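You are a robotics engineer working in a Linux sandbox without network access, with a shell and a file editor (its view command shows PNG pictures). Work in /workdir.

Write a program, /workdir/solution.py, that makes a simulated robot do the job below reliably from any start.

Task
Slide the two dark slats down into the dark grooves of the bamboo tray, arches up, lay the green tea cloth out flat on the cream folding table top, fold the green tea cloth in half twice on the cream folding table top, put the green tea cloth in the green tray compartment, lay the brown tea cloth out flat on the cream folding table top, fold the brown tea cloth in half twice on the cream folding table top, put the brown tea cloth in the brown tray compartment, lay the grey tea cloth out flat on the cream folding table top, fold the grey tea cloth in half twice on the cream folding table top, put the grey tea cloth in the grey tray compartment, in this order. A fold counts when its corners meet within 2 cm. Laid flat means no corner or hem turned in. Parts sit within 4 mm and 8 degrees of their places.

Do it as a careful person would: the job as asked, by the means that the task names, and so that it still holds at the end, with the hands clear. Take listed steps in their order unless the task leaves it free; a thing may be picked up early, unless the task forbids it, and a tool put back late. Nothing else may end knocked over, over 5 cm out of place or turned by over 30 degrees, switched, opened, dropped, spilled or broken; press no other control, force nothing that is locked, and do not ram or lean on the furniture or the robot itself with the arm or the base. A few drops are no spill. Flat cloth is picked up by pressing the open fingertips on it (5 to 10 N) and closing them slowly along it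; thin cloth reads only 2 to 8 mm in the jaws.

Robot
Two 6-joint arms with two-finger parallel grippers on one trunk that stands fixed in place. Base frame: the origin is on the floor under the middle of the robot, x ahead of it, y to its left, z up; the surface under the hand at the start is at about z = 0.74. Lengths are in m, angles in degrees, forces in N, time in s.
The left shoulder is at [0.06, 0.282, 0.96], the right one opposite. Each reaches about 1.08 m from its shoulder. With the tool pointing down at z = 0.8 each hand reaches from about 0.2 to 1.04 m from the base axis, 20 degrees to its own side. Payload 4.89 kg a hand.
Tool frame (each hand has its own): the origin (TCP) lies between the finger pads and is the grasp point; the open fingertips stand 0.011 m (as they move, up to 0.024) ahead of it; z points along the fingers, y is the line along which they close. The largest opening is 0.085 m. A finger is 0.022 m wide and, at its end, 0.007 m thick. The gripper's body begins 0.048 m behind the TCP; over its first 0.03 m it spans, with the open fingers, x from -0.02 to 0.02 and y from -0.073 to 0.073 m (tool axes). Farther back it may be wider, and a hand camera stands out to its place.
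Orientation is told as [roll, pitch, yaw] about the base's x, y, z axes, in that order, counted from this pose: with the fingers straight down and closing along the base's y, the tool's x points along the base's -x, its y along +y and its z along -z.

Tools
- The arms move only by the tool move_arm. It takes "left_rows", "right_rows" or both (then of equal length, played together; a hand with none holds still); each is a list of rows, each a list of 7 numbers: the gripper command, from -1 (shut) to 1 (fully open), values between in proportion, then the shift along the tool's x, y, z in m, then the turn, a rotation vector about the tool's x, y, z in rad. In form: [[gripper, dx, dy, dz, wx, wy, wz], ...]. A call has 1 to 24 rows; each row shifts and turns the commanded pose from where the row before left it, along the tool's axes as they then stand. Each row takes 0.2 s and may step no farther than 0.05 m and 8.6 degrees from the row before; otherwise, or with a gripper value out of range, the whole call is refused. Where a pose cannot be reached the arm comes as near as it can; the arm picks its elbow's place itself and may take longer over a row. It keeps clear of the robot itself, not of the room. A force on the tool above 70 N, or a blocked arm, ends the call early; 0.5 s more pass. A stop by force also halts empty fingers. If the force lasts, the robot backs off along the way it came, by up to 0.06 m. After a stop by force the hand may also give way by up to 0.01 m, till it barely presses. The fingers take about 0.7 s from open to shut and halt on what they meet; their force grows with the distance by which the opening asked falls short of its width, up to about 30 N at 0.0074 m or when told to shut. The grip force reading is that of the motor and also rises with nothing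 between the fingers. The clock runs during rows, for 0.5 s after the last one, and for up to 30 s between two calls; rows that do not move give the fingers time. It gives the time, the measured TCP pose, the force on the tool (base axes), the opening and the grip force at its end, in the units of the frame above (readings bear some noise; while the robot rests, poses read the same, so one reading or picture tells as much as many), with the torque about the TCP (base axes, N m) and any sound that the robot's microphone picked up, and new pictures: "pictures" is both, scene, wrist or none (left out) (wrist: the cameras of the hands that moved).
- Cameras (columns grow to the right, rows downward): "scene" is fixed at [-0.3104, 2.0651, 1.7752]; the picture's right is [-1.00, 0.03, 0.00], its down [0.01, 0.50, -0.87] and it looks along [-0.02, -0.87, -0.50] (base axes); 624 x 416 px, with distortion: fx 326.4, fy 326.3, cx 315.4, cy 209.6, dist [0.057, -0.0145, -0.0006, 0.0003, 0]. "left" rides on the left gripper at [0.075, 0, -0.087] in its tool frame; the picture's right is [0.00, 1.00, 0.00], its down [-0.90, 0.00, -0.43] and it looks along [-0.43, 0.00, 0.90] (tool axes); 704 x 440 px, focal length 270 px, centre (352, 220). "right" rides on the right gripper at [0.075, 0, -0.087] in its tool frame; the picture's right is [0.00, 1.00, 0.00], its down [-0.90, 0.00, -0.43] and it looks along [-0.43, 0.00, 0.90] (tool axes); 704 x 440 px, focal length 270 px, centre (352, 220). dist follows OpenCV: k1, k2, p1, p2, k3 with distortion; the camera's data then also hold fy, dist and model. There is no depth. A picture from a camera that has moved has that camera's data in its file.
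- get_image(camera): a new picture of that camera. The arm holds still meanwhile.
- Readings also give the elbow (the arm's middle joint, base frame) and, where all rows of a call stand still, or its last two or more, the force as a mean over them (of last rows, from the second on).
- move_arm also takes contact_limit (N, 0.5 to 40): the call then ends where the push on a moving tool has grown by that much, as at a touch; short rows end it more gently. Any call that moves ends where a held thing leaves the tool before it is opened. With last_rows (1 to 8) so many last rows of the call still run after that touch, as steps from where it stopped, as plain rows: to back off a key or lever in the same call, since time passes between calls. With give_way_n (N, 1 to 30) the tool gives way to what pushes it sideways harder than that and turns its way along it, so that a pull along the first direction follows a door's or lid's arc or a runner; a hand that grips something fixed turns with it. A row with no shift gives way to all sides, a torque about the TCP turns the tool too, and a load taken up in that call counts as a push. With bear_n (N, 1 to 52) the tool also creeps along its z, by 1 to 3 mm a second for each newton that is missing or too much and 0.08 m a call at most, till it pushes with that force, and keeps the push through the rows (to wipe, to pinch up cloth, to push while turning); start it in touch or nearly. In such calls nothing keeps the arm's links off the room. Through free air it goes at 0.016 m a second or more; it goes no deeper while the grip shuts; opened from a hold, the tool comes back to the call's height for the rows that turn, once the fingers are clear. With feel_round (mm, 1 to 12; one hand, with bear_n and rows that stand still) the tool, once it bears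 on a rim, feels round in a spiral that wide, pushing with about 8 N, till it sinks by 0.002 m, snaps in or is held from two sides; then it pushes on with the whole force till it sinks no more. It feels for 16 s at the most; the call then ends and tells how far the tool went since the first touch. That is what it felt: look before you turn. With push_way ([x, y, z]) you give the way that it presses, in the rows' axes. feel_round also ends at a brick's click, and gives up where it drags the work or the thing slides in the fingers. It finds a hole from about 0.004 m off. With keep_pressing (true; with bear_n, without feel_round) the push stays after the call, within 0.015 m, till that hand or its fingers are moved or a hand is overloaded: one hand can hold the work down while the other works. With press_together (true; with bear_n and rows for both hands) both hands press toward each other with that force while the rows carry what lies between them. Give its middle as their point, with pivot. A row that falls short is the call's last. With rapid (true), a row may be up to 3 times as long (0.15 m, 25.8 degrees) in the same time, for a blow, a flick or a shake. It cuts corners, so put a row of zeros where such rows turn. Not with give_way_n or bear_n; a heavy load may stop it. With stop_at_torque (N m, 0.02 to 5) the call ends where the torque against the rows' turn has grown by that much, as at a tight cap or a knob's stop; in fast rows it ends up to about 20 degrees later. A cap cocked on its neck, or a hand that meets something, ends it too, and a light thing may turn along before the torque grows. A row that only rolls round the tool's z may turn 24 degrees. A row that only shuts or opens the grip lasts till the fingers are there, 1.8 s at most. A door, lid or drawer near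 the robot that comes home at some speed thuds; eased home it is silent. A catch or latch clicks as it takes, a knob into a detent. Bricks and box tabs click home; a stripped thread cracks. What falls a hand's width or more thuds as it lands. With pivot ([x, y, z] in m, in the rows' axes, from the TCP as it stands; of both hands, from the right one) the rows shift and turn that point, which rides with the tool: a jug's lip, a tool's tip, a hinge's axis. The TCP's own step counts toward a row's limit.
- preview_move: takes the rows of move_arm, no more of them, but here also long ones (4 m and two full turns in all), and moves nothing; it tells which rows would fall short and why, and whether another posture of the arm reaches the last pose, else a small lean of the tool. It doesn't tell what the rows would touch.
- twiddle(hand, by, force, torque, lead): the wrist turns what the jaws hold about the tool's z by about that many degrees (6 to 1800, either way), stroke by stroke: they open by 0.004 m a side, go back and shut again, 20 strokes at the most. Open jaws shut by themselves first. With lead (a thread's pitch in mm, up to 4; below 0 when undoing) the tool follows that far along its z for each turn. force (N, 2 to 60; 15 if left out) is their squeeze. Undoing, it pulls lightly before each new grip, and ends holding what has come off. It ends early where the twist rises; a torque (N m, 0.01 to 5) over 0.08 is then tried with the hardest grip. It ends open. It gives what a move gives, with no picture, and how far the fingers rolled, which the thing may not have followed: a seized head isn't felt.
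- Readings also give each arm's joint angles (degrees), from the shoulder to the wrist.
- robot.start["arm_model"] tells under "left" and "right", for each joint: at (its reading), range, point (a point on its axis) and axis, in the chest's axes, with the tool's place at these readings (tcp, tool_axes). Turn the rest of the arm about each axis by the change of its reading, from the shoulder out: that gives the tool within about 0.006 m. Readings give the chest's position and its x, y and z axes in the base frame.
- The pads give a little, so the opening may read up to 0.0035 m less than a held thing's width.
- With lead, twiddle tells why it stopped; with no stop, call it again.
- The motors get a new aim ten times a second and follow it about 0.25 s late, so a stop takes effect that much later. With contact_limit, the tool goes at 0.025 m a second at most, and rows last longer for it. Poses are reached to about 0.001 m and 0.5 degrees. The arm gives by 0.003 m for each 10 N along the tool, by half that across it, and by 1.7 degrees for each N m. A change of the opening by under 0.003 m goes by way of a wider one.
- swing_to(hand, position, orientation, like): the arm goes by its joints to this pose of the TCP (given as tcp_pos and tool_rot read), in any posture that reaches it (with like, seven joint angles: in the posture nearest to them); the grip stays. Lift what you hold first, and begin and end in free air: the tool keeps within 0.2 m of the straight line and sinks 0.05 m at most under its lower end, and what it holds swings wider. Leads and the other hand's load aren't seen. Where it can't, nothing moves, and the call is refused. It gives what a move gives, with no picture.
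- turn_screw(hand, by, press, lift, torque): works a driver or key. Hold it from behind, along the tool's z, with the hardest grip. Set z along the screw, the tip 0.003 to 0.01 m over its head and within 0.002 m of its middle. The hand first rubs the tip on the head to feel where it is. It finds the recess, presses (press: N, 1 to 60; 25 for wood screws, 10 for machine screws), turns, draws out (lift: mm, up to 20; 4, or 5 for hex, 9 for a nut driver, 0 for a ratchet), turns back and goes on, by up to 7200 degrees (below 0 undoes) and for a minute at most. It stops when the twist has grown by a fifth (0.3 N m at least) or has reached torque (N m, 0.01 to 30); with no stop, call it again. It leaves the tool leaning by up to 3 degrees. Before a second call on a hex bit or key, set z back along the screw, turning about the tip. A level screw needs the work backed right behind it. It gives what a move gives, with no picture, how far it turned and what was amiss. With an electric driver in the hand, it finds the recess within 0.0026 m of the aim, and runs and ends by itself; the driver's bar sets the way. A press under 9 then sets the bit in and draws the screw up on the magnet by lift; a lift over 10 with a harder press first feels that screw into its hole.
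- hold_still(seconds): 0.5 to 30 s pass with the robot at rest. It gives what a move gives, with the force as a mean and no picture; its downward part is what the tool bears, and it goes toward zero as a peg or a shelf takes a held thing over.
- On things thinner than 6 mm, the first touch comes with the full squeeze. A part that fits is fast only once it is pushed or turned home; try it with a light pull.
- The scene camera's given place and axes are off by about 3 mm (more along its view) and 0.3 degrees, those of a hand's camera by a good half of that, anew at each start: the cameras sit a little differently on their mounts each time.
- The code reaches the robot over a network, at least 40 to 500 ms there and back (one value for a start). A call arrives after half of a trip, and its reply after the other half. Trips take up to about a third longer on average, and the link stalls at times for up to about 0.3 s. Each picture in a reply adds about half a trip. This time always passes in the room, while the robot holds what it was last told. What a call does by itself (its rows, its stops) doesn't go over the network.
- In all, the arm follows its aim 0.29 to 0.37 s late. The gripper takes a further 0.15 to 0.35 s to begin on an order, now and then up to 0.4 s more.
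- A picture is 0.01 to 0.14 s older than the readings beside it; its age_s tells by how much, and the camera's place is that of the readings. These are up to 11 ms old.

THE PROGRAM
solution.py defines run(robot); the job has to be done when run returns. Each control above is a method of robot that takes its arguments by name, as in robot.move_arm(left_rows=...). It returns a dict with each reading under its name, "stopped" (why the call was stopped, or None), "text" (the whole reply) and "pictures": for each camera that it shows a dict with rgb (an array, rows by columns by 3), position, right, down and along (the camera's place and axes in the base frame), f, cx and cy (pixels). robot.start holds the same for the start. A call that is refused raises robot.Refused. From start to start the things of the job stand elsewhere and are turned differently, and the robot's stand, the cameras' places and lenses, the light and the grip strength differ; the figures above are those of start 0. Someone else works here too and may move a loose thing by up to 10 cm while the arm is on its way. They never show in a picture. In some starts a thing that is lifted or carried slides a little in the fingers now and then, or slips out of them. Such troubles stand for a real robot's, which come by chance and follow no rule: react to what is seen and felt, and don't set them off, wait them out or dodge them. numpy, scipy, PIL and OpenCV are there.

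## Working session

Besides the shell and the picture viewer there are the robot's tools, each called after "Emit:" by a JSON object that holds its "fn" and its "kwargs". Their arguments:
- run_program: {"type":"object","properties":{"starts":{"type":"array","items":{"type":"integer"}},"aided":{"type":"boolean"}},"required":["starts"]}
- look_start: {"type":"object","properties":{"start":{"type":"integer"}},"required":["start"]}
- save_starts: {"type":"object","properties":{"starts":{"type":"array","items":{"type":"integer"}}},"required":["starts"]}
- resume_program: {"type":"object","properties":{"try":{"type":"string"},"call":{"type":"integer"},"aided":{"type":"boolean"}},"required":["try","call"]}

Start 0 reads:
time_s: 0.0
left_tcp_pos: [0.6539, 0.2843, 1.0608]
left_tool_rot: [0.0, 0.0, 0.0]
left_ft_force: [1.0, -0.5, -0.4]
left_ft_torque: [0.0, -0.02, -0.06]
left_width: 0.0852
left_finger_force: 0.1
left_joint angles: [0.2, 14.7, 0.0, 85.3, 100.0, 90.0, 0.2]
left_elbow: [0.1692, 0.4131, 1.3702]
right_tcp_pos: [0.6531, -0.2442, 1.059]
right_tool_rot: [0.0, 0.0, 0.0]
right_ft_force: [-0.6, 0.4, -0.1]
right_ft_torque: [0.03, -0.01, 0.01]
right_width: 0.0851
right_finger_force: 0.0
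right_joint angles: [4.0, 16.1, 0.0, 83.8, 99.9, 90.0, 4.0]
right_elbow: [0.1766, -0.4038, 1.368]
chest position: [0.0, -0.0, 0.9599]
chest axes: [[1.0, 0.0, 0.0], [0.0, 1.0, 0.0], [0.0, 0.0, 1.0]]
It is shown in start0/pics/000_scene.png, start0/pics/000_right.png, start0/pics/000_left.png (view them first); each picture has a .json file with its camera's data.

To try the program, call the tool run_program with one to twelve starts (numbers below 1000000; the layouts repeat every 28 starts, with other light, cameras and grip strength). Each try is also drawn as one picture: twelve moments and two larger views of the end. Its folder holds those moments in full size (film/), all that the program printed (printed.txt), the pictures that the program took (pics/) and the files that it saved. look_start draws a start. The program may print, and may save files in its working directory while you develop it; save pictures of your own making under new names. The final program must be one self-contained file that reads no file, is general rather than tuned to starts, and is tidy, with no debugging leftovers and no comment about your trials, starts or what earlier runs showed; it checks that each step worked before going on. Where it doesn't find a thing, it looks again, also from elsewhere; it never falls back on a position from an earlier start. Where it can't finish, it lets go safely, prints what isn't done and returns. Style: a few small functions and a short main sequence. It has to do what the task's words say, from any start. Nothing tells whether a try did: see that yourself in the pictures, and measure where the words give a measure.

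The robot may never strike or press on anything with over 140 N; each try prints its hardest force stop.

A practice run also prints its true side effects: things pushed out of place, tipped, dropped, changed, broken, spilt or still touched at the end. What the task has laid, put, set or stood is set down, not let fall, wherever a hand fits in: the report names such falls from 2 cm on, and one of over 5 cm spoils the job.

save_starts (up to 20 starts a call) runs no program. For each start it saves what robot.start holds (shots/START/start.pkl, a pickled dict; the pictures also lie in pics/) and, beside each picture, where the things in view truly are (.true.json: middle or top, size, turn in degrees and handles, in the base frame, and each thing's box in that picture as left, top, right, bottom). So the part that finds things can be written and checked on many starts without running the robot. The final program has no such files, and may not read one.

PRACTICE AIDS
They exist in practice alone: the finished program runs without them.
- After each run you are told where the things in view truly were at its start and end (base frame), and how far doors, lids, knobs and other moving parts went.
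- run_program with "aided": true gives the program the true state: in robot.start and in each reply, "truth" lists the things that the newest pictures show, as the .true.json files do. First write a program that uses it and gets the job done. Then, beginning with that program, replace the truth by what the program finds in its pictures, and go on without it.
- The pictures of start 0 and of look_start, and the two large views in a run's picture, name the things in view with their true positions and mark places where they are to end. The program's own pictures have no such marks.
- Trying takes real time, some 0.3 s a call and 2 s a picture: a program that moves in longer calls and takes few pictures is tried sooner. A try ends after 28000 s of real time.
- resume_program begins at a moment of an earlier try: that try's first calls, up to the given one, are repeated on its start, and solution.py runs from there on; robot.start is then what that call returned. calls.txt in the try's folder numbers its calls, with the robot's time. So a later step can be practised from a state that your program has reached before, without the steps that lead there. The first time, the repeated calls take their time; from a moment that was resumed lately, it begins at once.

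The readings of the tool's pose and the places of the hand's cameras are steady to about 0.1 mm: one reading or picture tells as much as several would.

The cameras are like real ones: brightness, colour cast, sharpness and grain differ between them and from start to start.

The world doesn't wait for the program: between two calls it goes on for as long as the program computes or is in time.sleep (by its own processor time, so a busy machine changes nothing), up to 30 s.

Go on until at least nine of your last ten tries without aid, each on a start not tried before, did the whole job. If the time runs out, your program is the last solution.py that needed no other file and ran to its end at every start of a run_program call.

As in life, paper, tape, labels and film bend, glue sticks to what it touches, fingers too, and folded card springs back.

```bash
cd /workdir; ls -laR . | head -50; cat start0/pics/*.json; nproc; free -g; python3 -V; pip list 2>/dev/null
```

```text
.:
total 16
drwxr-xr-x  4 agent agent 4096 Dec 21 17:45 .
drwxr-xr-x 22 root  root  4096 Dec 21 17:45 ..
drwxr-xr-x  2 agent agent 4096 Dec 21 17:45 pics
drwxr-xr-x  3 agent agent 4096 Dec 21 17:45 start0

./pics:
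total 8
drwxr-xr-x 2 agent agent 4096 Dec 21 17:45 .
drwxr-xr-x 4 agent agent 4096 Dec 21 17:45 ..

./start0:
total 12
drwxr-xr-x 3 agent agent 4096 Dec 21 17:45 .
drwxr-xr-x 4 agent agent 4096 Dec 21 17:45 ..
drwxr-xr-x 2 agent agent 4096 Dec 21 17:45 pics

./start0/pics:
total 1120
drwxr-xr-x 2 agent agent   4096 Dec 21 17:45 .
drwxr-xr-x 3 agent agent   4096 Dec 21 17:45 ..
-rw-r--r-- 1 agent agent    197 Jan  1  1970 000_left.json
-rw-r--r-- 1 agent agent 396896 Jan  1  1970 000_left.png
-rw-r--r-- 1 agent agent    196 Jan  1  1970 000_right.json
-rw-r--r-- 1 agent agent 393326 Jan  1  1970 000_right.png
-rw-r--r-- 1 agent agent    277 Jan  1  1970 000_scene.json
-rw-r--r-- 1 agent agent 328909 Jan  1  1970 000_scene.png
{"position": [0.5789, 0.2845, 1.1484], "right": [0.0014, 1.0, -0.0003], "down": [0.9027, -0.0011, 0.4302], "along": [0.4302, -0.0009, -0.9027], "f": 270.5, "cx": 352.0, "cy": 220.0, "age_s": 0.029}{"position": [0.5779, -0.243, 1.1458], "right": [0.0015, 1.0, 0.0002], "down": [0.9028, -0.0015, 0.4301], "along": [0.4301, -0.0004, -0.9028], "f": 270.5, "cx": 352.0, "cy": 220.0, "age_s": 0.049}{"position": [-0.3104, 2.0651, 1.7752], "right": [-0.9997, 0.0257, 0.0], "down": [0.0129, 0.5006, -0.8656], "along": [-0.0222, -0.8653, -0.5008], "f": 326.4, "cx": 315.4, "cy": 209.6, "fy": 326.3, "dist": [0.057, -0.0145, -0.0006, 0.0003, 0], "model": "radial", "age_s": 0.108}2
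               total        used        free      shared  buff/cache   available
Mem:               3           0           3           0           0           3
Swap:              0           0           0
Python 3.13.15
```

View /workdir/start0/pics/000_scene.png

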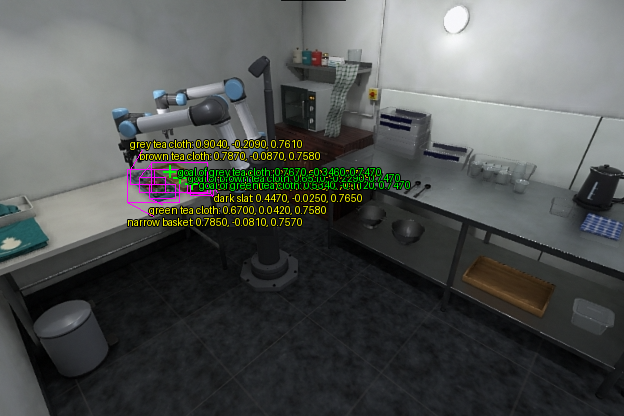

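View /workdir/start0/pics/000_left.png

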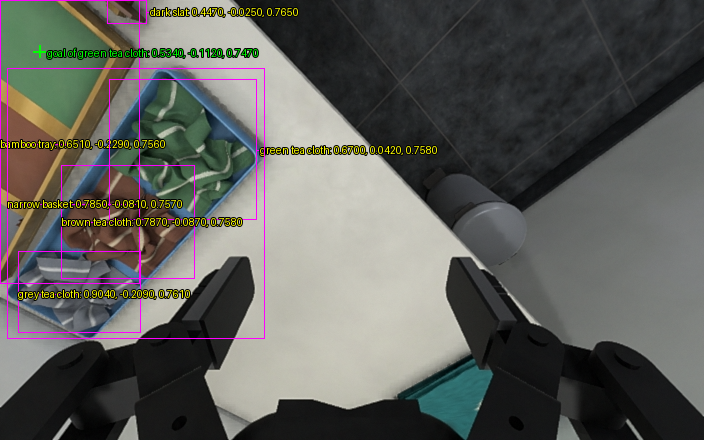

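View /workdir/start0/pics/000_right.png

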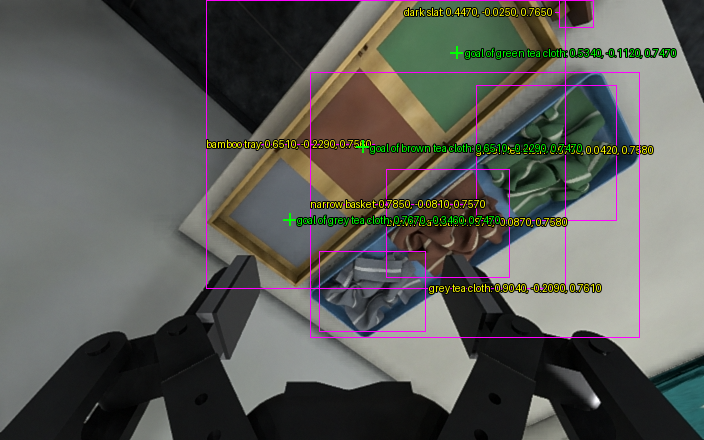

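Emit:
{"fn": "save_starts", "kwargs": {"starts": [0,1,2,3,4,5,6,7,8,9,10,11,12,13]}}

```text
shots/0: start.pkl, pics/000_scene.true.json, pics/000_right.true.json, pics/000_left.true.json
shots/1: start.pkl, pics/000_scene.true.json, pics/000_right.true.json, pics/000_left.true.json
shots/2: start.pkl, pics/000_scene.true.json, pics/000_right.true.json, pics/000_left.true.json
shots/3: start.pkl, pics/000_scene.true.json, pics/000_right.true.json, pics/000_left.true.json
shots/4: start.pkl, pics/000_scene.true.json, pics/000_right.true.json, pics/000_left.true.json
shots/5: start.pkl, pics/000_scene.true.json, pics/000_right.true.json, pics/000_left.true.json
shots/6: start.pkl, pics/000_scene.true.json, pics/000_right.true.json, pics/000_left.true.json
shots/7: start.pkl, pics/000_scene.true.json, pics/000_right.true.json, pics/000_left.true.json
shots/8: start.pkl, pics/000_scene.true.json, pics/000_right.true.json, pics/000_left.true.json
shots/9: start.pkl, pics/000_scene.true.json, pics/000_right.true.json, pics/000_left.true.json
shots/10: start.pkl, pics/000_scene.true.json, pics/000_right.true.json, pics/000_left.true.json
shots/11: start.pkl, pics/000_scene.true.json, pics/000_right.true.json, pics/000_left.true.json
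shots/12: start.pkl, pics/000_scene.true.json, pics/000_right.true.json, pics/000_left.true.json
shots/13: start.pkl, pics/000_scene.true.json, pics/000_right.true.json, pics/000_left.true.json
```

```bash
cd /workdir; python3 -c "
import numpy, scipy, cv2, PIL
print(numpy.__version__, scipy.__version__, cv2.__version__, PIL.__version__)
"; python3 -c "import matplotlib; print(matplotlib.__version__)"; python3 -c "import mujoco"; which gcc g++; ls -R shots | head -30
```

```text
2.3.5 1.16.1 4.12.0 12.3.0
shots:
0
1
10
11
12
13
2
3
4
5
6
7
8
9

shots/0:
pics
start.pkl

shots/0/pics:
000_left.json
000_left.png
000_left.true.json
000_right.json
000_right.png
000_right.true.json
000_scene.json
000_scene.png
000_scene.true.jsonTraceback (most recent call last):
  File "<string>", line 1, in <module>
    import matplotlib; print(matplotlib.__version__)
    ^^^^^^^^^^^^^^^^^
ModuleNotFoundError: No module named 'matplotlib'
which: no gcc in (/usr/local/sbin:/usr/local/bin:/usr/sbin:/usr/bin:/sbin:/bin)
which: no g++ in (/usr/local/sbin:/usr/local/bin:/usr/sbin:/usr/bin:/sbin:/bin)
```

Emit:
{"fn": "save_starts", "kwargs": {"starts": [14,15,16,17,18,19,20,21,22,23,24,25,26,27]}}

```text
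shots/14: start.pkl, pics/000_scene.true.json, pics/000_right.true.json, pics/000_left.true.json
shots/15: start.pkl, pics/000_scene.true.json, pics/000_right.true.json, pics/000_left.true.json
shots/16: start.pkl, pics/000_scene.true.json, pics/000_right.true.json, pics/000_left.true.json
shots/17: start.pkl, pics/000_scene.true.json, pics/000_right.true.json, pics/000_left.true.json
shots/18: start.pkl, pics/000_scene.true.json, pics/000_right.true.json, pics/000_left.true.json
shots/19: start.pkl, pics/000_scene.true.json, pics/000_right.true.json, pics/000_left.true.json
shots/20: start.pkl, pics/000_scene.true.json, pics/000_right.true.json, pics/000_left.true.json
shots/21: start.pkl, pics/000_scene.true.json, pics/000_right.true.json, pics/000_left.true.json
shots/22: start.pkl, pics/000_scene.true.json, pics/000_right.true.json, pics/000_left.true.json
shots/23: start.pkl, pics/000_scene.true.json, pics/000_right.true.json, pics/000_left.true.json
shots/24: start.pkl, pics/000_scene.true.json, pics/000_right.true.json, pics/000_left.true.json
shots/25: start.pkl, pics/000_scene.true.json, pics/000_right.true.json, pics/000_left.true.json
shots/26: start.pkl, pics/000_scene.true.json, pics/000_right.true.json, pics/000_left.true.json
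shots/27: start.pkl, pics/000_scene.true.json, pics/000_right.true.json, pics/000_left.true.json
```

```bash
cd /workdir; mkdir -p v; cat > summ.py <<'E'
import json,pickle,numpy as np
for s in range(28):
    d=pickle.load(open(f'shots/{s}/start.pkl','rb'))
    t=json.load(open(f'shots/{s}/pics/000_scene.true.json'))['things']
    print('==',s,d['left_tcp_pos'],d['right_tcp_pos'],d['left_tool_rot'],d['chest position'], d['pictures']['scene']['position'], d['pictures']['left']['f'],d['pictures']['right']['f'], d['pictures']['left']['rgb'].shape)
    for x in t:
        if 'corners' in x:
            c=np.array(x['corners']); print('  ',x['name'],x['centre'],np.round(np.linalg.norm(c-np.roll(c,1,0),axis=1),3),x['top_z'])
        else: print('  ',x['name'],x.get('centre',x.get('top')),x['size'],x['yaw'],x.get('foot_top_z',''))
E
python3 summ.py | head -150
```

```text
== 0 [0.6539, 0.2843, 1.0608] [0.6531, -0.2442, 1.059] [0.0, 0.0, 0.0] [0.0, -0.0, 0.9599] [-0.3104  2.0651  1.7752] 270.5 270.5 (440, 704, 3)
   bamboo tray [0.651, -0.229, 0.756] [0.182, 0.502, 0.032] -135.0 [0.74, 0.772]
   dark slat [0.419, 0.003, 0.765] [0.168, 0.005, 0.042] -135.0 [0.744, 0.786]
   dark slat [0.447, -0.025, 0.765] [0.168, 0.005, 0.042] -135.0 [0.744, 0.786]
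   green tea cloth [0.67, 0.042, 0.758] [0.155 0.146 0.147 0.143] 0.789
   cream folding table top [0.992, 0.152, 0.74] [1.259, 0.69] -135.0 
   green tray compartment [0.534, -0.112, 0.747] [0.16, 0.16] -135.0 
   brown tea cloth [0.787, -0.087, 0.758] [0.164 0.145 0.152 0.147] 0.784
   brown tray compartment [0.651, -0.229, 0.747] [0.16, 0.16] -135.0 
   grey tea cloth [0.904, -0.209, 0.761] [0.159 0.126 0.148 0.096] 0.79
   grey tray compartment [0.767, -0.346, 0.747] [0.16, 0.16] -135.0 
   narrow basket [0.785, -0.081, 0.757] [0.155, 0.52, 0.035] -137.0 [0.74, 0.775]
== 1 [0.6857, 0.3734, 1.0204] [0.6483, -0.1966, 1.0583] [0.0, 0.0, 0.0] [-0.0001, -0.0002, 0.96] [-0.3238  2.0048  1.9361] 270.5 270.5 (440, 704, 3)
   bamboo tray [0.577, -0.172, 0.756] [0.182, 0.502, 0.032] -134.0 [0.74, 0.772]
   dark slat [0.336, 0.093, 0.761] [0.168, 0.005, 0.042] -137.0 [0.74, 0.782]
   dark slat [0.376, 0.045, 0.765] [0.168, 0.005, 0.042] -135.0 [0.744, 0.786]
   green tea cloth [0.625, 0.111, 0.758] [0.143 0.155 0.146 0.147] 0.789
   cream folding table top [0.922, 0.223, 0.74] [1.259, 0.69] -135.0 
   green tray compartment [0.458, -0.057, 0.747] [0.16, 0.16] -134.0 
   brown tea cloth [0.766, 0.008, 0.758] [0.146 0.163 0.145 0.153] 0.784
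   brown tray compartment [0.577, -0.172, 0.747] [0.16, 0.16] -134.0 
   grey tea cloth [0.905, -0.088, 0.761] [0.096 0.16  0.125 0.148] 0.79
   grey tray compartment [0.695, -0.287, 0.747] [0.16, 0.16] -134.0 
   narrow basket [0.763, 0.013, 0.757] [0.155, 0.52, 0.035] -126.0 [0.74, 0.775]
== 2 [0.523, 0.2945, 1.0528] [0.5979, -0.1657, 1.0629] [0.0, 0.0, 0.0] [0.0001, -0.0, 0.9601] [-0.1463  1.948   1.9655] 270.5 270.5 (440, 704, 3)
   bamboo tray [0.608, -0.208, 0.756] [0.182, 0.502, 0.032] -135.0 [0.74, 0.772]
   dark slat [0.383, 0.038, 0.765] [0.168, 0.005, 0.042] -135.0 [0.744, 0.786]
   dark slat [0.412, 0.01, 0.765] [0.168, 0.005, 0.042] -135.0 [0.744, 0.786]
   green tea cloth [0.646, 0.032, 0.758] [0.144 0.155 0.146 0.148] 0.789
   cream folding table top [0.957, 0.188, 0.74] [1.259, 0.69] -135.0 
   green tray compartment [0.491, -0.092, 0.747] [0.16, 0.16] -135.0 
   brown tea cloth [0.784, -0.073, 0.758] [0.148 0.164 0.146 0.153] 0.784
   brown tray compartment [0.608, -0.208, 0.747] [0.16, 0.16] -135.0 
   grey tea cloth [0.922, -0.172, 0.761] [0.097 0.16  0.126 0.148] 0.79
   grey tray compartment [0.725, -0.325, 0.747] [0.16, 0.16] -135.0 
   narrow basket [0.781, -0.068, 0.757] [0.155, 0.52, 0.035] -127.0 [0.74, 0.775]
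== 3 [0.526, 0.1934, 1.0816] [0.5215, -0.2057, 1.0426] [0.0, 0.0, 0.0] [0.0002, -0.0, 0.9598] [-0.2585  1.8165  2.1355] 270.5 270.5 (440, 704, 3)
   bamboo tray [0.628, -0.225, 0.756] [0.182, 0.502, 0.032] 45.0 [0.74, 0.772]
   dark slat [0.448, -0.021, 0.761] [0.168, 0.005, 0.042] -135.0 [0.74, 0.782]
   dark slat [0.412, 0.01, 0.765] [0.168, 0.005, 0.042] -135.0 [0.744, 0.786]
   green tea cloth [0.734, 0.107, 0.758] [0.155 0.146 0.148 0.143] 0.789
   cream folding table top [0.957, 0.188, 0.74] [1.259, 0.69] -135.0 
   green tray compartment [0.745, -0.341, 0.747] [0.16, 0.16] 45.0 
   brown tea cloth [0.847, -0.025, 0.758] [0.163 0.146 0.153 0.147] 0.784
   brown tray compartment [0.628, -0.225, 0.747] [0.16, 0.16] 45.0 
   grey tea cloth [0.961, -0.15, 0.761] [0.16  0.124 0.148 0.097] 0.79
   grey tray compartment [0.51, -0.109, 0.747] [0.16, 0.16] 45.0 
== 4 [0.6026, 0.2864, 1.0864] [0.655, -0.2384, 1.0664] [0.0, 0.0, 0.0] [-0.0001, 0.0001, 0.9601] [-0.4785  1.8422  2.0688] 270.5 270.5 (440, 704, 3)
   bamboo tray [0.655, -0.245, 0.756] [0.182, 0.502, 0.032] -136.0 [0.74, 0.772]
   dark slat [0.419, 0.003, 0.765] [0.168, 0.005, 0.042] -135.0 [0.744, 0.786]
   dark slat [0.447, -0.025, 0.765] [0.168, 0.005, 0.042] -135.0 [0.744, 0.786]
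   green tea cloth [0.692, 0.057, 0.758] [0.155 0.146 0.148 0.142] 0.789
   cream folding table top [0.992, 0.152, 0.74] [1.259, 0.69] -135.0 
   green tray compartment [0.54, -0.127, 0.747] [0.16, 0.16] -136.0 
   brown tea cloth [0.803, -0.077, 0.758] [0.164 0.146 0.153 0.147] 0.784
   brown tray compartment [0.655, -0.245, 0.747] [0.16, 0.16] -136.0 
   grey tea cloth [0.914, -0.205, 0.761] [0.159 0.125 0.147 0.097] 0.79
   grey tray compartment [0.769, -0.364, 0.747] [0.16, 0.16] -136.0 
   narrow basket [0.801, -0.071, 0.757] [0.155, 0.52, 0.035] -140.0 [0.74, 0.775]
== 5 [0.522, 0.2042, 1.0862] [0.688, -0.2428, 1.0085] [0.0, 0.0, 0.0] [-0.0001, 0.0001, 0.9599] [-0.2505  2.0049  1.8992] 270.5 270.5 (440, 704, 3)
   bamboo tray [0.683, -0.207, 0.756] [0.182, 0.502, 0.032] -135.0 [0.74, 0.772]
   dark slat [0.442, 0.061, 0.761] [0.168, 0.005, 0.042] -137.0 [0.74, 0.782]
   dark slat [0.482, 0.01, 0.765] [0.168, 0.005, 0.042] -135.0 [0.744, 0.786]
   green tea cloth [0.715, 0.19, 0.758] [0.155 0.146 0.147 0.143] 0.789
   cream folding table top [1.028, 0.188, 0.74] [1.259, 0.69] -135.0 
   green tray compartment [0.566, -0.091, 0.747] [0.16, 0.16] -135.0 
   brown tea cloth [0.825, 0.055, 0.758] [0.163 0.147 0.153 0.147] 0.784
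   brown tray compartment [0.683, -0.207, 0.747] [0.16, 0.16] -135.0 
   grey tea cloth [0.936, -0.073, 0.761] [0.16  0.126 0.148 0.097] 0.79
   grey tray compartment [0.8, -0.323, 0.747] [0.16, 0.16] -135.0 
   narrow basket [0.824, 0.061, 0.757] [0.155, 0.52, 0.035] -140.0 [0.74, 0.775]
== 6 [0.6979, 0.3866, 1.062] [0.6449, -0.3313, 0.9805] [0.0, 0.0, 0.0] [0.0001, 0.0001, 0.9599] [-0.2384  2.094   1.7233] 270.5 270.5 (440, 704, 3)
   bamboo tray [0.647, -0.238, 0.756] [0.182, 0.502, 0.032] -136.0 [0.74, 0.772]
   dark slat [0.39, 0.009, 0.761] [0.168, 0.005, 0.042] -136.0 [0.74, 0.782]
   dark slat [0.447, -0.025, 0.765] [0.168, 0.005, 0.042] -135.0 [0.744, 0.786]
   green tea cloth [0.593, 0.088, 0.758] [0.143 0.154 0.146 0.147] 0.789
   cream folding table top [0.992, 0.152, 0.74] [1.259, 0.69] -135.0 
   green tray compartment [0.532, -0.12, 0.747] [0.16, 0.16] -136.0 
   brown tea cloth [0.723, -0.027, 0.758] [0.147 0.164 0.146 0.152] 0.784
   brown tray compartment [0.647, -0.238, 0.747] [0.16, 0.16] -136.0 
   grey tea cloth [0.853, -0.136, 0.761] [0.098 0.159 0.126 0.148] 0.79
   grey tray compartment [0.762, -0.356, 0.747] [0.16, 0.16] -136.0 
   narrow basket [0.721, -0.022, 0.757] [0.155, 0.52, 0.035] -131.0 [0.74, 0.775]
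== 7 [0.6318, 0.2595, 1.0706] [0.611, -0.3187, 1.0335] [0.0, 0.0, 0.0] [0.0, 0.0002, 0.9599] [1.0308 0.4579 2.2768] 270.5 270.5 (440, 704, 3)
   bamboo tray [0.634, -0.222, 0.756] [0.182, 0.502, 0.032] -134.0 [0.74, 0.772]
   dark slat [0.419, 0.003, 0.765] [0.168, 0.005, 0.042] -135.0 [0.744, 0.786]
   dark slat [0.455, -0.018, 0.765] [0.168, 0.005, 0.042] -135.0 [0.744, 0.786]
   green tea cloth [0.781, 0.092, 0.758] [0.155 0.147 0.147 0.144] 0.789
   cream folding table top [0.992, 0.152, 0.74] [1.259, 0.69] -135.0 
   green tray compartment [0.516, -0.106, 0.747] [0.16, 0.16] -134.0 
   brown tea cloth [0.864, -0.061, 0.758] [0.163 0.146 0.152 0.148] 0.784
   brown tray compartment [0.634, -0.222, 0.747] [0.16, 0.16] -134.0 
   grey tea cloth [0.95, -0.207, 0.761] [0.159 0.126 0.148 0.096] 0.79
   grey tray compartment [0.752, -0.338, 0.747] [0.16, 0.16] -134.0 
== 8 [0.6121, 0.2042, 1.0244] [0.5892, -0.2983, 1.0206] [0.0, 0.0, 0.0] [0.0001, -0.0001, 0.96] [1.2857 0.4219 2.0423] 270.5 270.5 (440, 704, 3)
   bamboo tray [0.649, -0.233, 0.756] [0.182, 0.502, 0.032] -135.0 [0.74, 0.772]
   dark slat [0.419, 0.003, 0.765] [0.168, 0.005, 0.042] -135.0 [0.744, 0.786]
   dark slat [0.447, -0.025, 0.765] [0.168, 0.005, 0.042] -135.0 [0.744, 0.786]
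   green tea cloth [0.709, 0.145, 0.758] [0.154 0.145 0.148 0.143] 0.789
   cream folding table top [0.992, 0.152, 0.74] [1.259, 0.69] -135.0 
   green tray compartment [0.532, -0.117, 0.747] [0.16, 0.16] -135.0 
   brown tea cloth [0.803, -0.002, 0.758] [0.163 0.146 0.152 0.147] 0.784
   brown tray compartment [0.649, -0.233, 0.747] [0.16, 0.16] -135.0 
   grey tea cloth [0.898, -0.142, 0.761] [0.16  0.125 0.148 0.097] 0.79
   grey tray compartment [0.766, -0.349, 0.747] [0.16, 0.16] -135.0 
   narrow basket [0.802, 0.004, 0.757] [0.155, 0.52, 0.035] -147.0 [0.74, 0.775]
== 9 [0.5003, 0.3226, 0.9855] [0.5426, -0.1407, 1.0563] [0.0, 0.0, 0.0] [-0.0001, 0.0001, 0.96] [1.0463 0.5285 2.2661] 270.5 270.5 (440, 704, 3)
   bamboo tray [0.658, -0.169, 0.756] [0.182, 0.502, 0.032] -135.0 [0.74, 0.772]
   dark slat [0.397, 0.09, 0.761] [0.168, 0.005, 0.042] -134.0 [0.74, 0.782]
   dark slat [0.461, 0.024, 0.761] [0.168, 0.005, 0.042] -137.0 [0.74, 0.782]
   green tea cloth [0.705, 0.09, 0.758] [0.155 0.147 0.148 0.143] 0.789
   cream folding table top [0.992, 0.223, 0.74] [1.259, 0.69] -135.0 
   green tray compartment [0.542, -0.053, 0.747] [0.16, 0.16] -135.0 
   brown tea cloth [0.819, -0.043, 0.758] [0.163 0.146 0.152 0.147] 0.784
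   brown tray compartment [0.658, -0.169, 0.747] [0.16, 0.16] -135.0 
   grey tea cloth [0.932, -0.168, 0.761] [0.104 0.125 0.148 0.154] 0.79
   grey tray compartment [0.775, -0.286, 0.747] [0.16, 0.16] -135.0 
   narrow basket [0.817, -0.037, 0.757] [0.155, 0.52, 0.035] -139.0 [0.74, 0.775]
== 10 [0.7055, 0.3834, 0.9884] [0.5777, -0.1921, 1.0144] [0.0, 0.0, 0.0] [0.0001, -0.0, 0.96] [0.9287 0.7723 2.2929] 270.5 270.5 (440, 704, 3)
   bamboo tray [0.633, -0.227, 0.756] [0.182, 0.502, 0.032] -136.0 [0.74, 0.772]
   dark slat [0.419, 0.003, 0.765] [0.168, 0.005, 0.042] -135.0 [0.744, 0.786]
   dark slat [0.447, -0.025, 0.765] [0.168, 0.005, 0.042] -135.0 [0.744, 0.786]
   green tea cloth [0.675, 0.103, 0.758] [0.143 0.155 0.146 0.148] 0.789
   cream folding table top [0.992, 0.152, 0.74] [1.259, 0.69] -135.0 
   green tray compartment [0.518, -0.109, 0.747] [0.16, 0.16] -136.0 
   brown tea cloth [0.821, 0.008, 0.758] [0.148 0.163 0.146 0.152] 0.784
   brown tray compartment [0.633, -0.227, 0.747] [0.16, 0.16] -136.0 
   grey tea cloth [0.965, -0.08, 0.761] [0.097 0.159 0.126 0.148] 0.79
   grey tray compartment [0.748, -0.345, 0.747] [0.16, 0.16] -136.0 
   narrow basket [0.818, 0.013, 0.757] [0.155, 0.52, 0.035] -123.0 [0.74, 0.775]
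== 11 [0.6709, 0.3563, 1.0577] [0.5983, -0.2396, 1.0656] [0.0, 0.0, 0.0] [0.0001, -0.0001, 0.9601] [-0.241   1.9305  2.0237] 270.5 270.5 (440, 704, 3)
   bamboo tray [0.591, -0.171, 0.756] [0.182, 0.502, 0.032] -135.0 [0.74, 0.772]
   dark slat [0.348, 0.074, 0.765] [0.168, 0.005, 0.042] -135.0 [0.744, 0.786]
   dark slat [0.376, 0.045, 0.765] [0.168, 0.005, 0.042] -135.0 [0.744, 0.786]
   green tea cloth [0.623, 0.243, 0.758] [0.155 0.146 0.147 0.143] 0.789
   cream folding table top [0.922, 0.223, 0.74] [1.259, 0.69] -135.0 
   green tray compartment [0.475, -0.055, 0.747] [0.16, 0.16] -135.0 
   brown tea cloth [0.72, 0.098, 0.758] [0.163 0.146 0.153 0.147] 0.784
   brown tray compartment [0.591, -0.171, 0.747] [0.16, 0.16] -135.0 
   grey tea cloth [0.818, -0.04, 0.761] [0.159 0.125 0.148 0.097] 0.79
   grey tray compartment [0.708, -0.288, 0.747] [0.16, 0.16] -135.0 
   narrow basket [0.719, 0.104, 0.757] [0.155, 0.52, 0.035] -146.0 [0.74, 0.775]
== 12 [0.6754, 0.41, 1.0343] [0.5335, -0.1718, 1.0238] [0.0, 0.0, 0.0] [0.0001, 0.0001, 0.96] [-0.4043  2.1184  1.7198] 270.5 270.5 (440, 704, 3)
   bamboo tray [0.615, -0.194, 0.756] [0.182, 0.502, 0.032] -135.0 [0.74, 0.772]
   dark slat [0.383, 0.038, 0.765] [0.168, 0.005, 0.042] -135.0 [0.744, 0.786]
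   dark slat [0.412, 0.01, 0.765] [0.168, 0.005, 0.042] -135.0 [0.744, 0.786]
   green tea cloth [0.692, 0.138, 0.758] [0.142 0.154 0.146 0.148] 0.789
   cream folding table top [0.957, 0.188, 0.74] [1.259, 0.69] -135.0 
   green tray compartment [0.499, -0.077, 0.747] [0.16, 0.16] -135.0 
   brown tea cloth [0.815, 0.015, 0.758] [0.147 0.163 0.147 0.153] 0.784Traceback (most recent call last):
  File "/workdir/summ.py", line 5, in <module>
    print('==',s,d['left_tcp_pos'],d['right_tcp_pos'],d['left_tool_rot'],d['chest position'], d['pictures']['scene']['position'], d['pictures']['left']['f'],d['pictures']['right']['f'], d['pictures']['left']['rgb'].shape)
    ~~~~~^^^^^^^^^^^^^^^^^^^^^^^^^^^^^^^^^^^^^^^^^^^^^^^^^^^^^^^^^^^^^^^^^^^^^^^^^^^^^^^^^^^^^^^^^^^^^^^^^^^^^^^^^^^^^^^^^^^^^^^^^^^^^^^^^^^^^^^^^^^^^^^^^^^^^^^^^^^^^^^^^^^^^^^^^^^^^^^^^^^^^^^^^^^^^^^^^^^^^^^^^^^^^^^^^^^^
BrokenPipeError: [Errno 32] Broken pipe
```

```bash
cd /workdir; python3 -c "
from PIL import Image
for g in range(0,28,7):
    W=Image.new('RGB',(3*440,7*275))
    for i in range(7):
        for j,c in enumerate(['scene','right','left']):
            im=Image.open(f'shots/{g+i}/pics/000_{c}.png').resize((440,275),Image.LANCZOS)
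            W.paste(im,(j*440,i*275))
    W.save(f'v/sheet{g}.png')
"
```

```text
(no output)
```

View /workdir/v/sheet0.png

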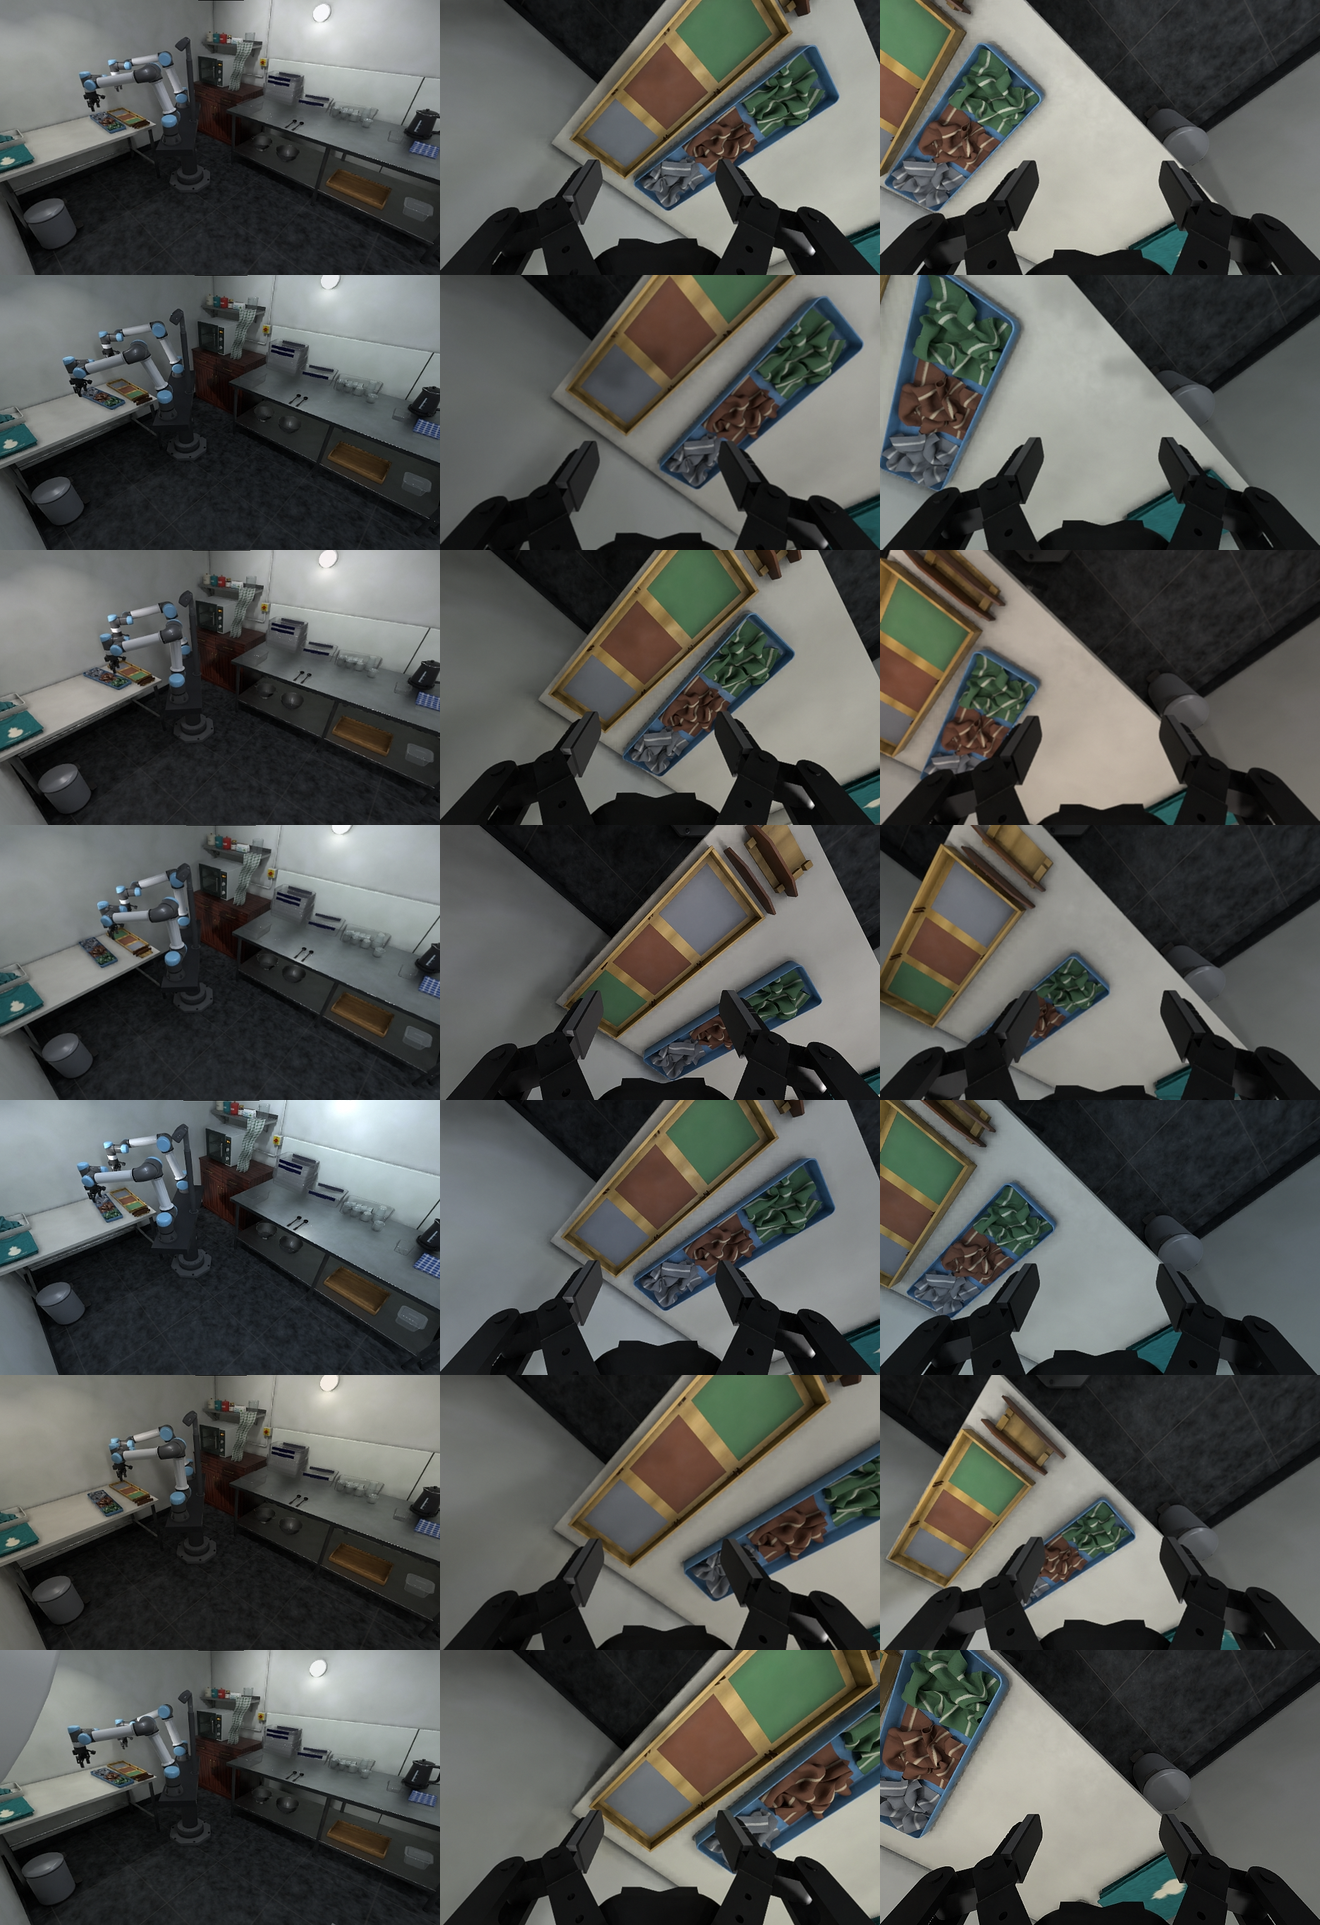

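```bash
cd /workdir; cat > summ.py <<'E'
import json,pickle,numpy as np
for s in range(28):
    d=pickle.load(open(f'shots/{s}/start.pkl','rb'))
    T={}
    for c in ['scene','left','right']:
        for x in json.load(open(f'shots/{s}/pics/000_{c}.true.json'))['things']:
            T[(x['name'],tuple(x.get('centre',x.get('top'))))]=x
    T=list(T.values())
    tb=[x for x in T if 'table' in x['name']][0]
    o=np.array(tb['top'][:2]); a=np.radians(tb['yaw']+180); R=np.array([[np.cos(a),np.sin(a)],[-np.sin(a),np.cos(a)]])
    out=f"{s} tbl {tb['top']} {tb['yaw']} {tb['size']}|"
    for x in T:
        if x['name'] in('bamboo tray','dark slat','narrow basket'):
            p=R@(np.array(x['centre'][:2])-o)
            out+=f" {x['name'].split()[1]} {p[0]:.3f},{p[1]:.3f},{x['centre'][2]:.3f} {x['yaw']:.0f}"+(f" t{x['tilt']}" if x['tilt'] else '')
        elif 'cloth' not in x['name'] and 'compart' not in x['name'] and 'table' not in x['name']: out+=' '+x['name']
    print(out)
E
python3 summ.py; python3 -c "
from PIL import Image
W=Image.new('RGB',(6*264,7*165))
for s in range(7,28):
    k=s-7
    for j,c in enumerate(['right','left']):
        im=Image.open(f'shots/{s}/pics/000_{c}.png').resize((264,165),Image.LANCZOS)
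        W.paste(im,(((k%3)*2+j)*264,k//3*165))
W.save(f'v/sheetb.png')
W=Image.new('RGB',(2*624,2*416))
for k,s in enumerate([7,8,9,10]):
    W.paste(Image.open(f'shots/{s}/pics/000_scene.png'),(k%2*624,k//2*416))
W.save('v/scenes.png')
"
```

```text
0 tbl [0.992, 0.152, 0.74] -135.0 [1.259, 0.69]| tray -0.511,-0.028,0.756 -135 slat -0.511,0.300,0.765 -135 slat -0.511,0.260,0.765 -135 basket -0.311,-0.018,0.757 -137
1 tbl [0.922, 0.223, 0.74] -135.0 [1.259, 0.69]| tray -0.523,-0.035,0.756 -134 slat -0.506,0.322,0.761 -137 slat -0.512,0.260,0.765 -135 basket -0.261,-0.036,0.757 -126
2 tbl [0.957, 0.188, 0.74] -135.0 [1.259, 0.69]| tray -0.527,-0.033,0.756 -135 slat -0.512,0.300,0.765 -135 slat -0.511,0.260,0.765 -135 basket -0.305,-0.057,0.757 -127
3 tbl [0.957, 0.188, 0.74] -135.0 [1.259, 0.69]| tray -0.525,-0.059,0.756 45 slat -0.508,0.212,0.761 -135 slat -0.511,0.260,0.765 -135
4 tbl [0.992, 0.152, 0.74] -135.0 [1.259, 0.69]| tray -0.519,-0.042,0.756 -136 slat -0.511,0.300,0.765 -135 slat -0.511,0.260,0.765 -135 basket -0.293,-0.023,0.757 -140
5 tbl [1.028, 0.188, 0.74] -135.0 [1.259, 0.69]| tray -0.523,-0.035,0.756 -135 slat -0.504,0.325,0.761 -137 slat -0.512,0.260,0.765 -135 basket -0.234,0.054,0.757 -140
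6 tbl [0.992, 0.152, 0.74] -135.0 [1.259, 0.69]| tray -0.520,-0.032,0.756 -136 slat -0.527,0.325,0.761 -136 slat -0.511,0.260,0.765 -135 basket -0.315,0.069,0.757 -131
7 tbl [0.992, 0.152, 0.74] -135.0 [1.259, 0.69]| tray -0.518,-0.011,0.756 -134 slat -0.511,0.300,0.765 -135 slat -0.500,0.260,0.765 -135
8 tbl [0.992, 0.152, 0.74] -135.0 [1.259, 0.69]| tray -0.515,-0.030,0.756 -135 slat -0.511,0.300,0.765 -135 slat -0.511,0.260,0.765 -135 basket -0.239,0.030,0.757 -147
9 tbl [0.992, 0.223, 0.74] -135.0 [1.259, 0.69]| tray -0.513,-0.041,0.756 -135 slat -0.515,0.327,0.761 -134 slat -0.516,0.235,0.761 -137 basket -0.308,-0.060,0.757 -139
10 tbl [0.992, 0.152, 0.74] -135.0 [1.259, 0.69]| tray -0.522,-0.014,0.756 -136 slat -0.511,0.300,0.765 -135 slat -0.511,0.260,0.765 -135 basket -0.221,0.025,0.757 -123
11 tbl [0.922, 0.223, 0.74] -135.0 [1.259, 0.69]| tray -0.513,-0.045,0.756 -135 slat -0.511,0.301,0.765 -135 slat -0.512,0.260,0.765 -135 basket -0.228,0.059,0.757 -146
12 tbl [0.957, 0.188, 0.74] -135.0 [1.259, 0.69]| tray -0.512,-0.028,0.756 -135 slat -0.512,0.300,0.765 -135 slat -0.511,0.260,0.765 -135 basket -0.220,-0.016,0.757 -134
13 tbl [0.992, 0.152, 0.74] -135.0 [1.259, 0.69]| tray -0.524,-0.032,0.756 -136 slat -0.511,0.300,0.765 -135 slat -0.511,0.260,0.765 -135 basket -0.216,-0.065,0.757 -142
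14 tbl [0.957, 0.258, 0.74] -135.0 [1.259, 0.69]| tray -0.511,-0.028,0.756 -135 slat -0.511,0.301,0.765 -135 slat -0.511,0.260,0.765 -135 basket -0.300,0.023,0.757 -131
15 tbl [0.992, 0.152, 0.74] -135.0 [1.259, 0.69]| tray -0.511,-0.028,0.756 -135 slat -0.511,0.300,0.765 -135 slat -0.511,0.260,0.765 -135 basket -0.323,0.037,0.757 -134
16 tbl [0.992, 0.152, 0.74] -135.0 [1.259, 0.69]| tray -0.511,-0.028,0.756 -135 slat -0.513,0.332,0.761 -135 slat -0.511,0.260,0.765 -135
17 tbl [0.992, 0.152, 0.74] -135.0 [1.259, 0.69]| tray -0.517,-0.043,0.756 -134 slat -0.491,0.327,0.761 -138 slat -0.511,0.260,0.765 -135 basket -0.246,-0.017,0.757 -128
18 tbl [0.957, 0.188, 0.74] -135.0 [1.259, 0.69]| tray -0.512,-0.028,0.756 -135 slat -0.512,0.300,0.765 -135 slat -0.511,0.260,0.765 -135 basket -0.201,0.052,0.757 -132
19 tbl [0.992, 0.152, 0.74] -135.0 [1.259, 0.69]| tray -0.511,-0.028,0.756 -135 slat -0.513,0.323,0.761 -137 slat -0.506,0.260,0.765 -135
20 tbl [0.922, 0.223, 0.74] -135.0 [1.259, 0.69]| tray -0.522,-0.016,0.756 -134 slat -0.511,0.301,0.765 -135 slat -0.512,0.260,0.765 -135 basket -0.252,0.065,0.757 -143
21 tbl [0.922, 0.223, 0.74] -135.0 [1.259, 0.69]| tray -0.516,-0.048,0.756 -135 slat -0.511,0.301,0.765 -135 slat -0.521,0.228,0.761 -139 basket -0.217,0.059,0.757 -145
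22 tbl [0.992, 0.152, 0.74] -135.0 [1.259, 0.69]| tray -0.519,-0.010,0.756 -134 slat -0.511,0.300,0.765 -135 slat -0.511,0.260,0.765 -135
23 tbl [0.992, 0.152, 0.74] -135.0 [1.259, 0.69]| tray -0.517,-0.052,0.756 -134 slat -0.511,0.300,0.765 -135 slat -0.511,0.260,0.765 -135 basket -0.281,-0.022,0.757 -132
24 tbl [0.922, 0.223, 0.74] -135.0 [1.259, 0.69]| tray -0.517,-0.050,0.756 -136 slat -0.496,0.324,0.761 -136 slat -0.512,0.260,0.765 -135 basket -0.277,-0.024,0.757 -135
25 tbl [0.992, 0.152, 0.74] -135.0 [1.259, 0.69]| tray -0.512,-0.038,0.756 -135 slat -0.520,0.320,0.761 -136 slat -0.511,0.260,0.765 -135
26 tbl [0.992, 0.152, 0.74] -135.0 [1.259, 0.69]| tray -0.522,-0.045,0.756 -135 slat -0.511,0.300,0.765 -135 slat -0.508,0.237,0.761 -134 basket -0.245,0.027,0.757 -131
27 tbl [1.028, 0.188, 0.74] -135.0 [1.259, 0.69]| tray -0.523,-0.016,0.756 -134 slat -0.512,0.300,0.765 -135 slat -0.512,0.260,0.765 -135 basket -0.267,0.006,0.757 -133
```

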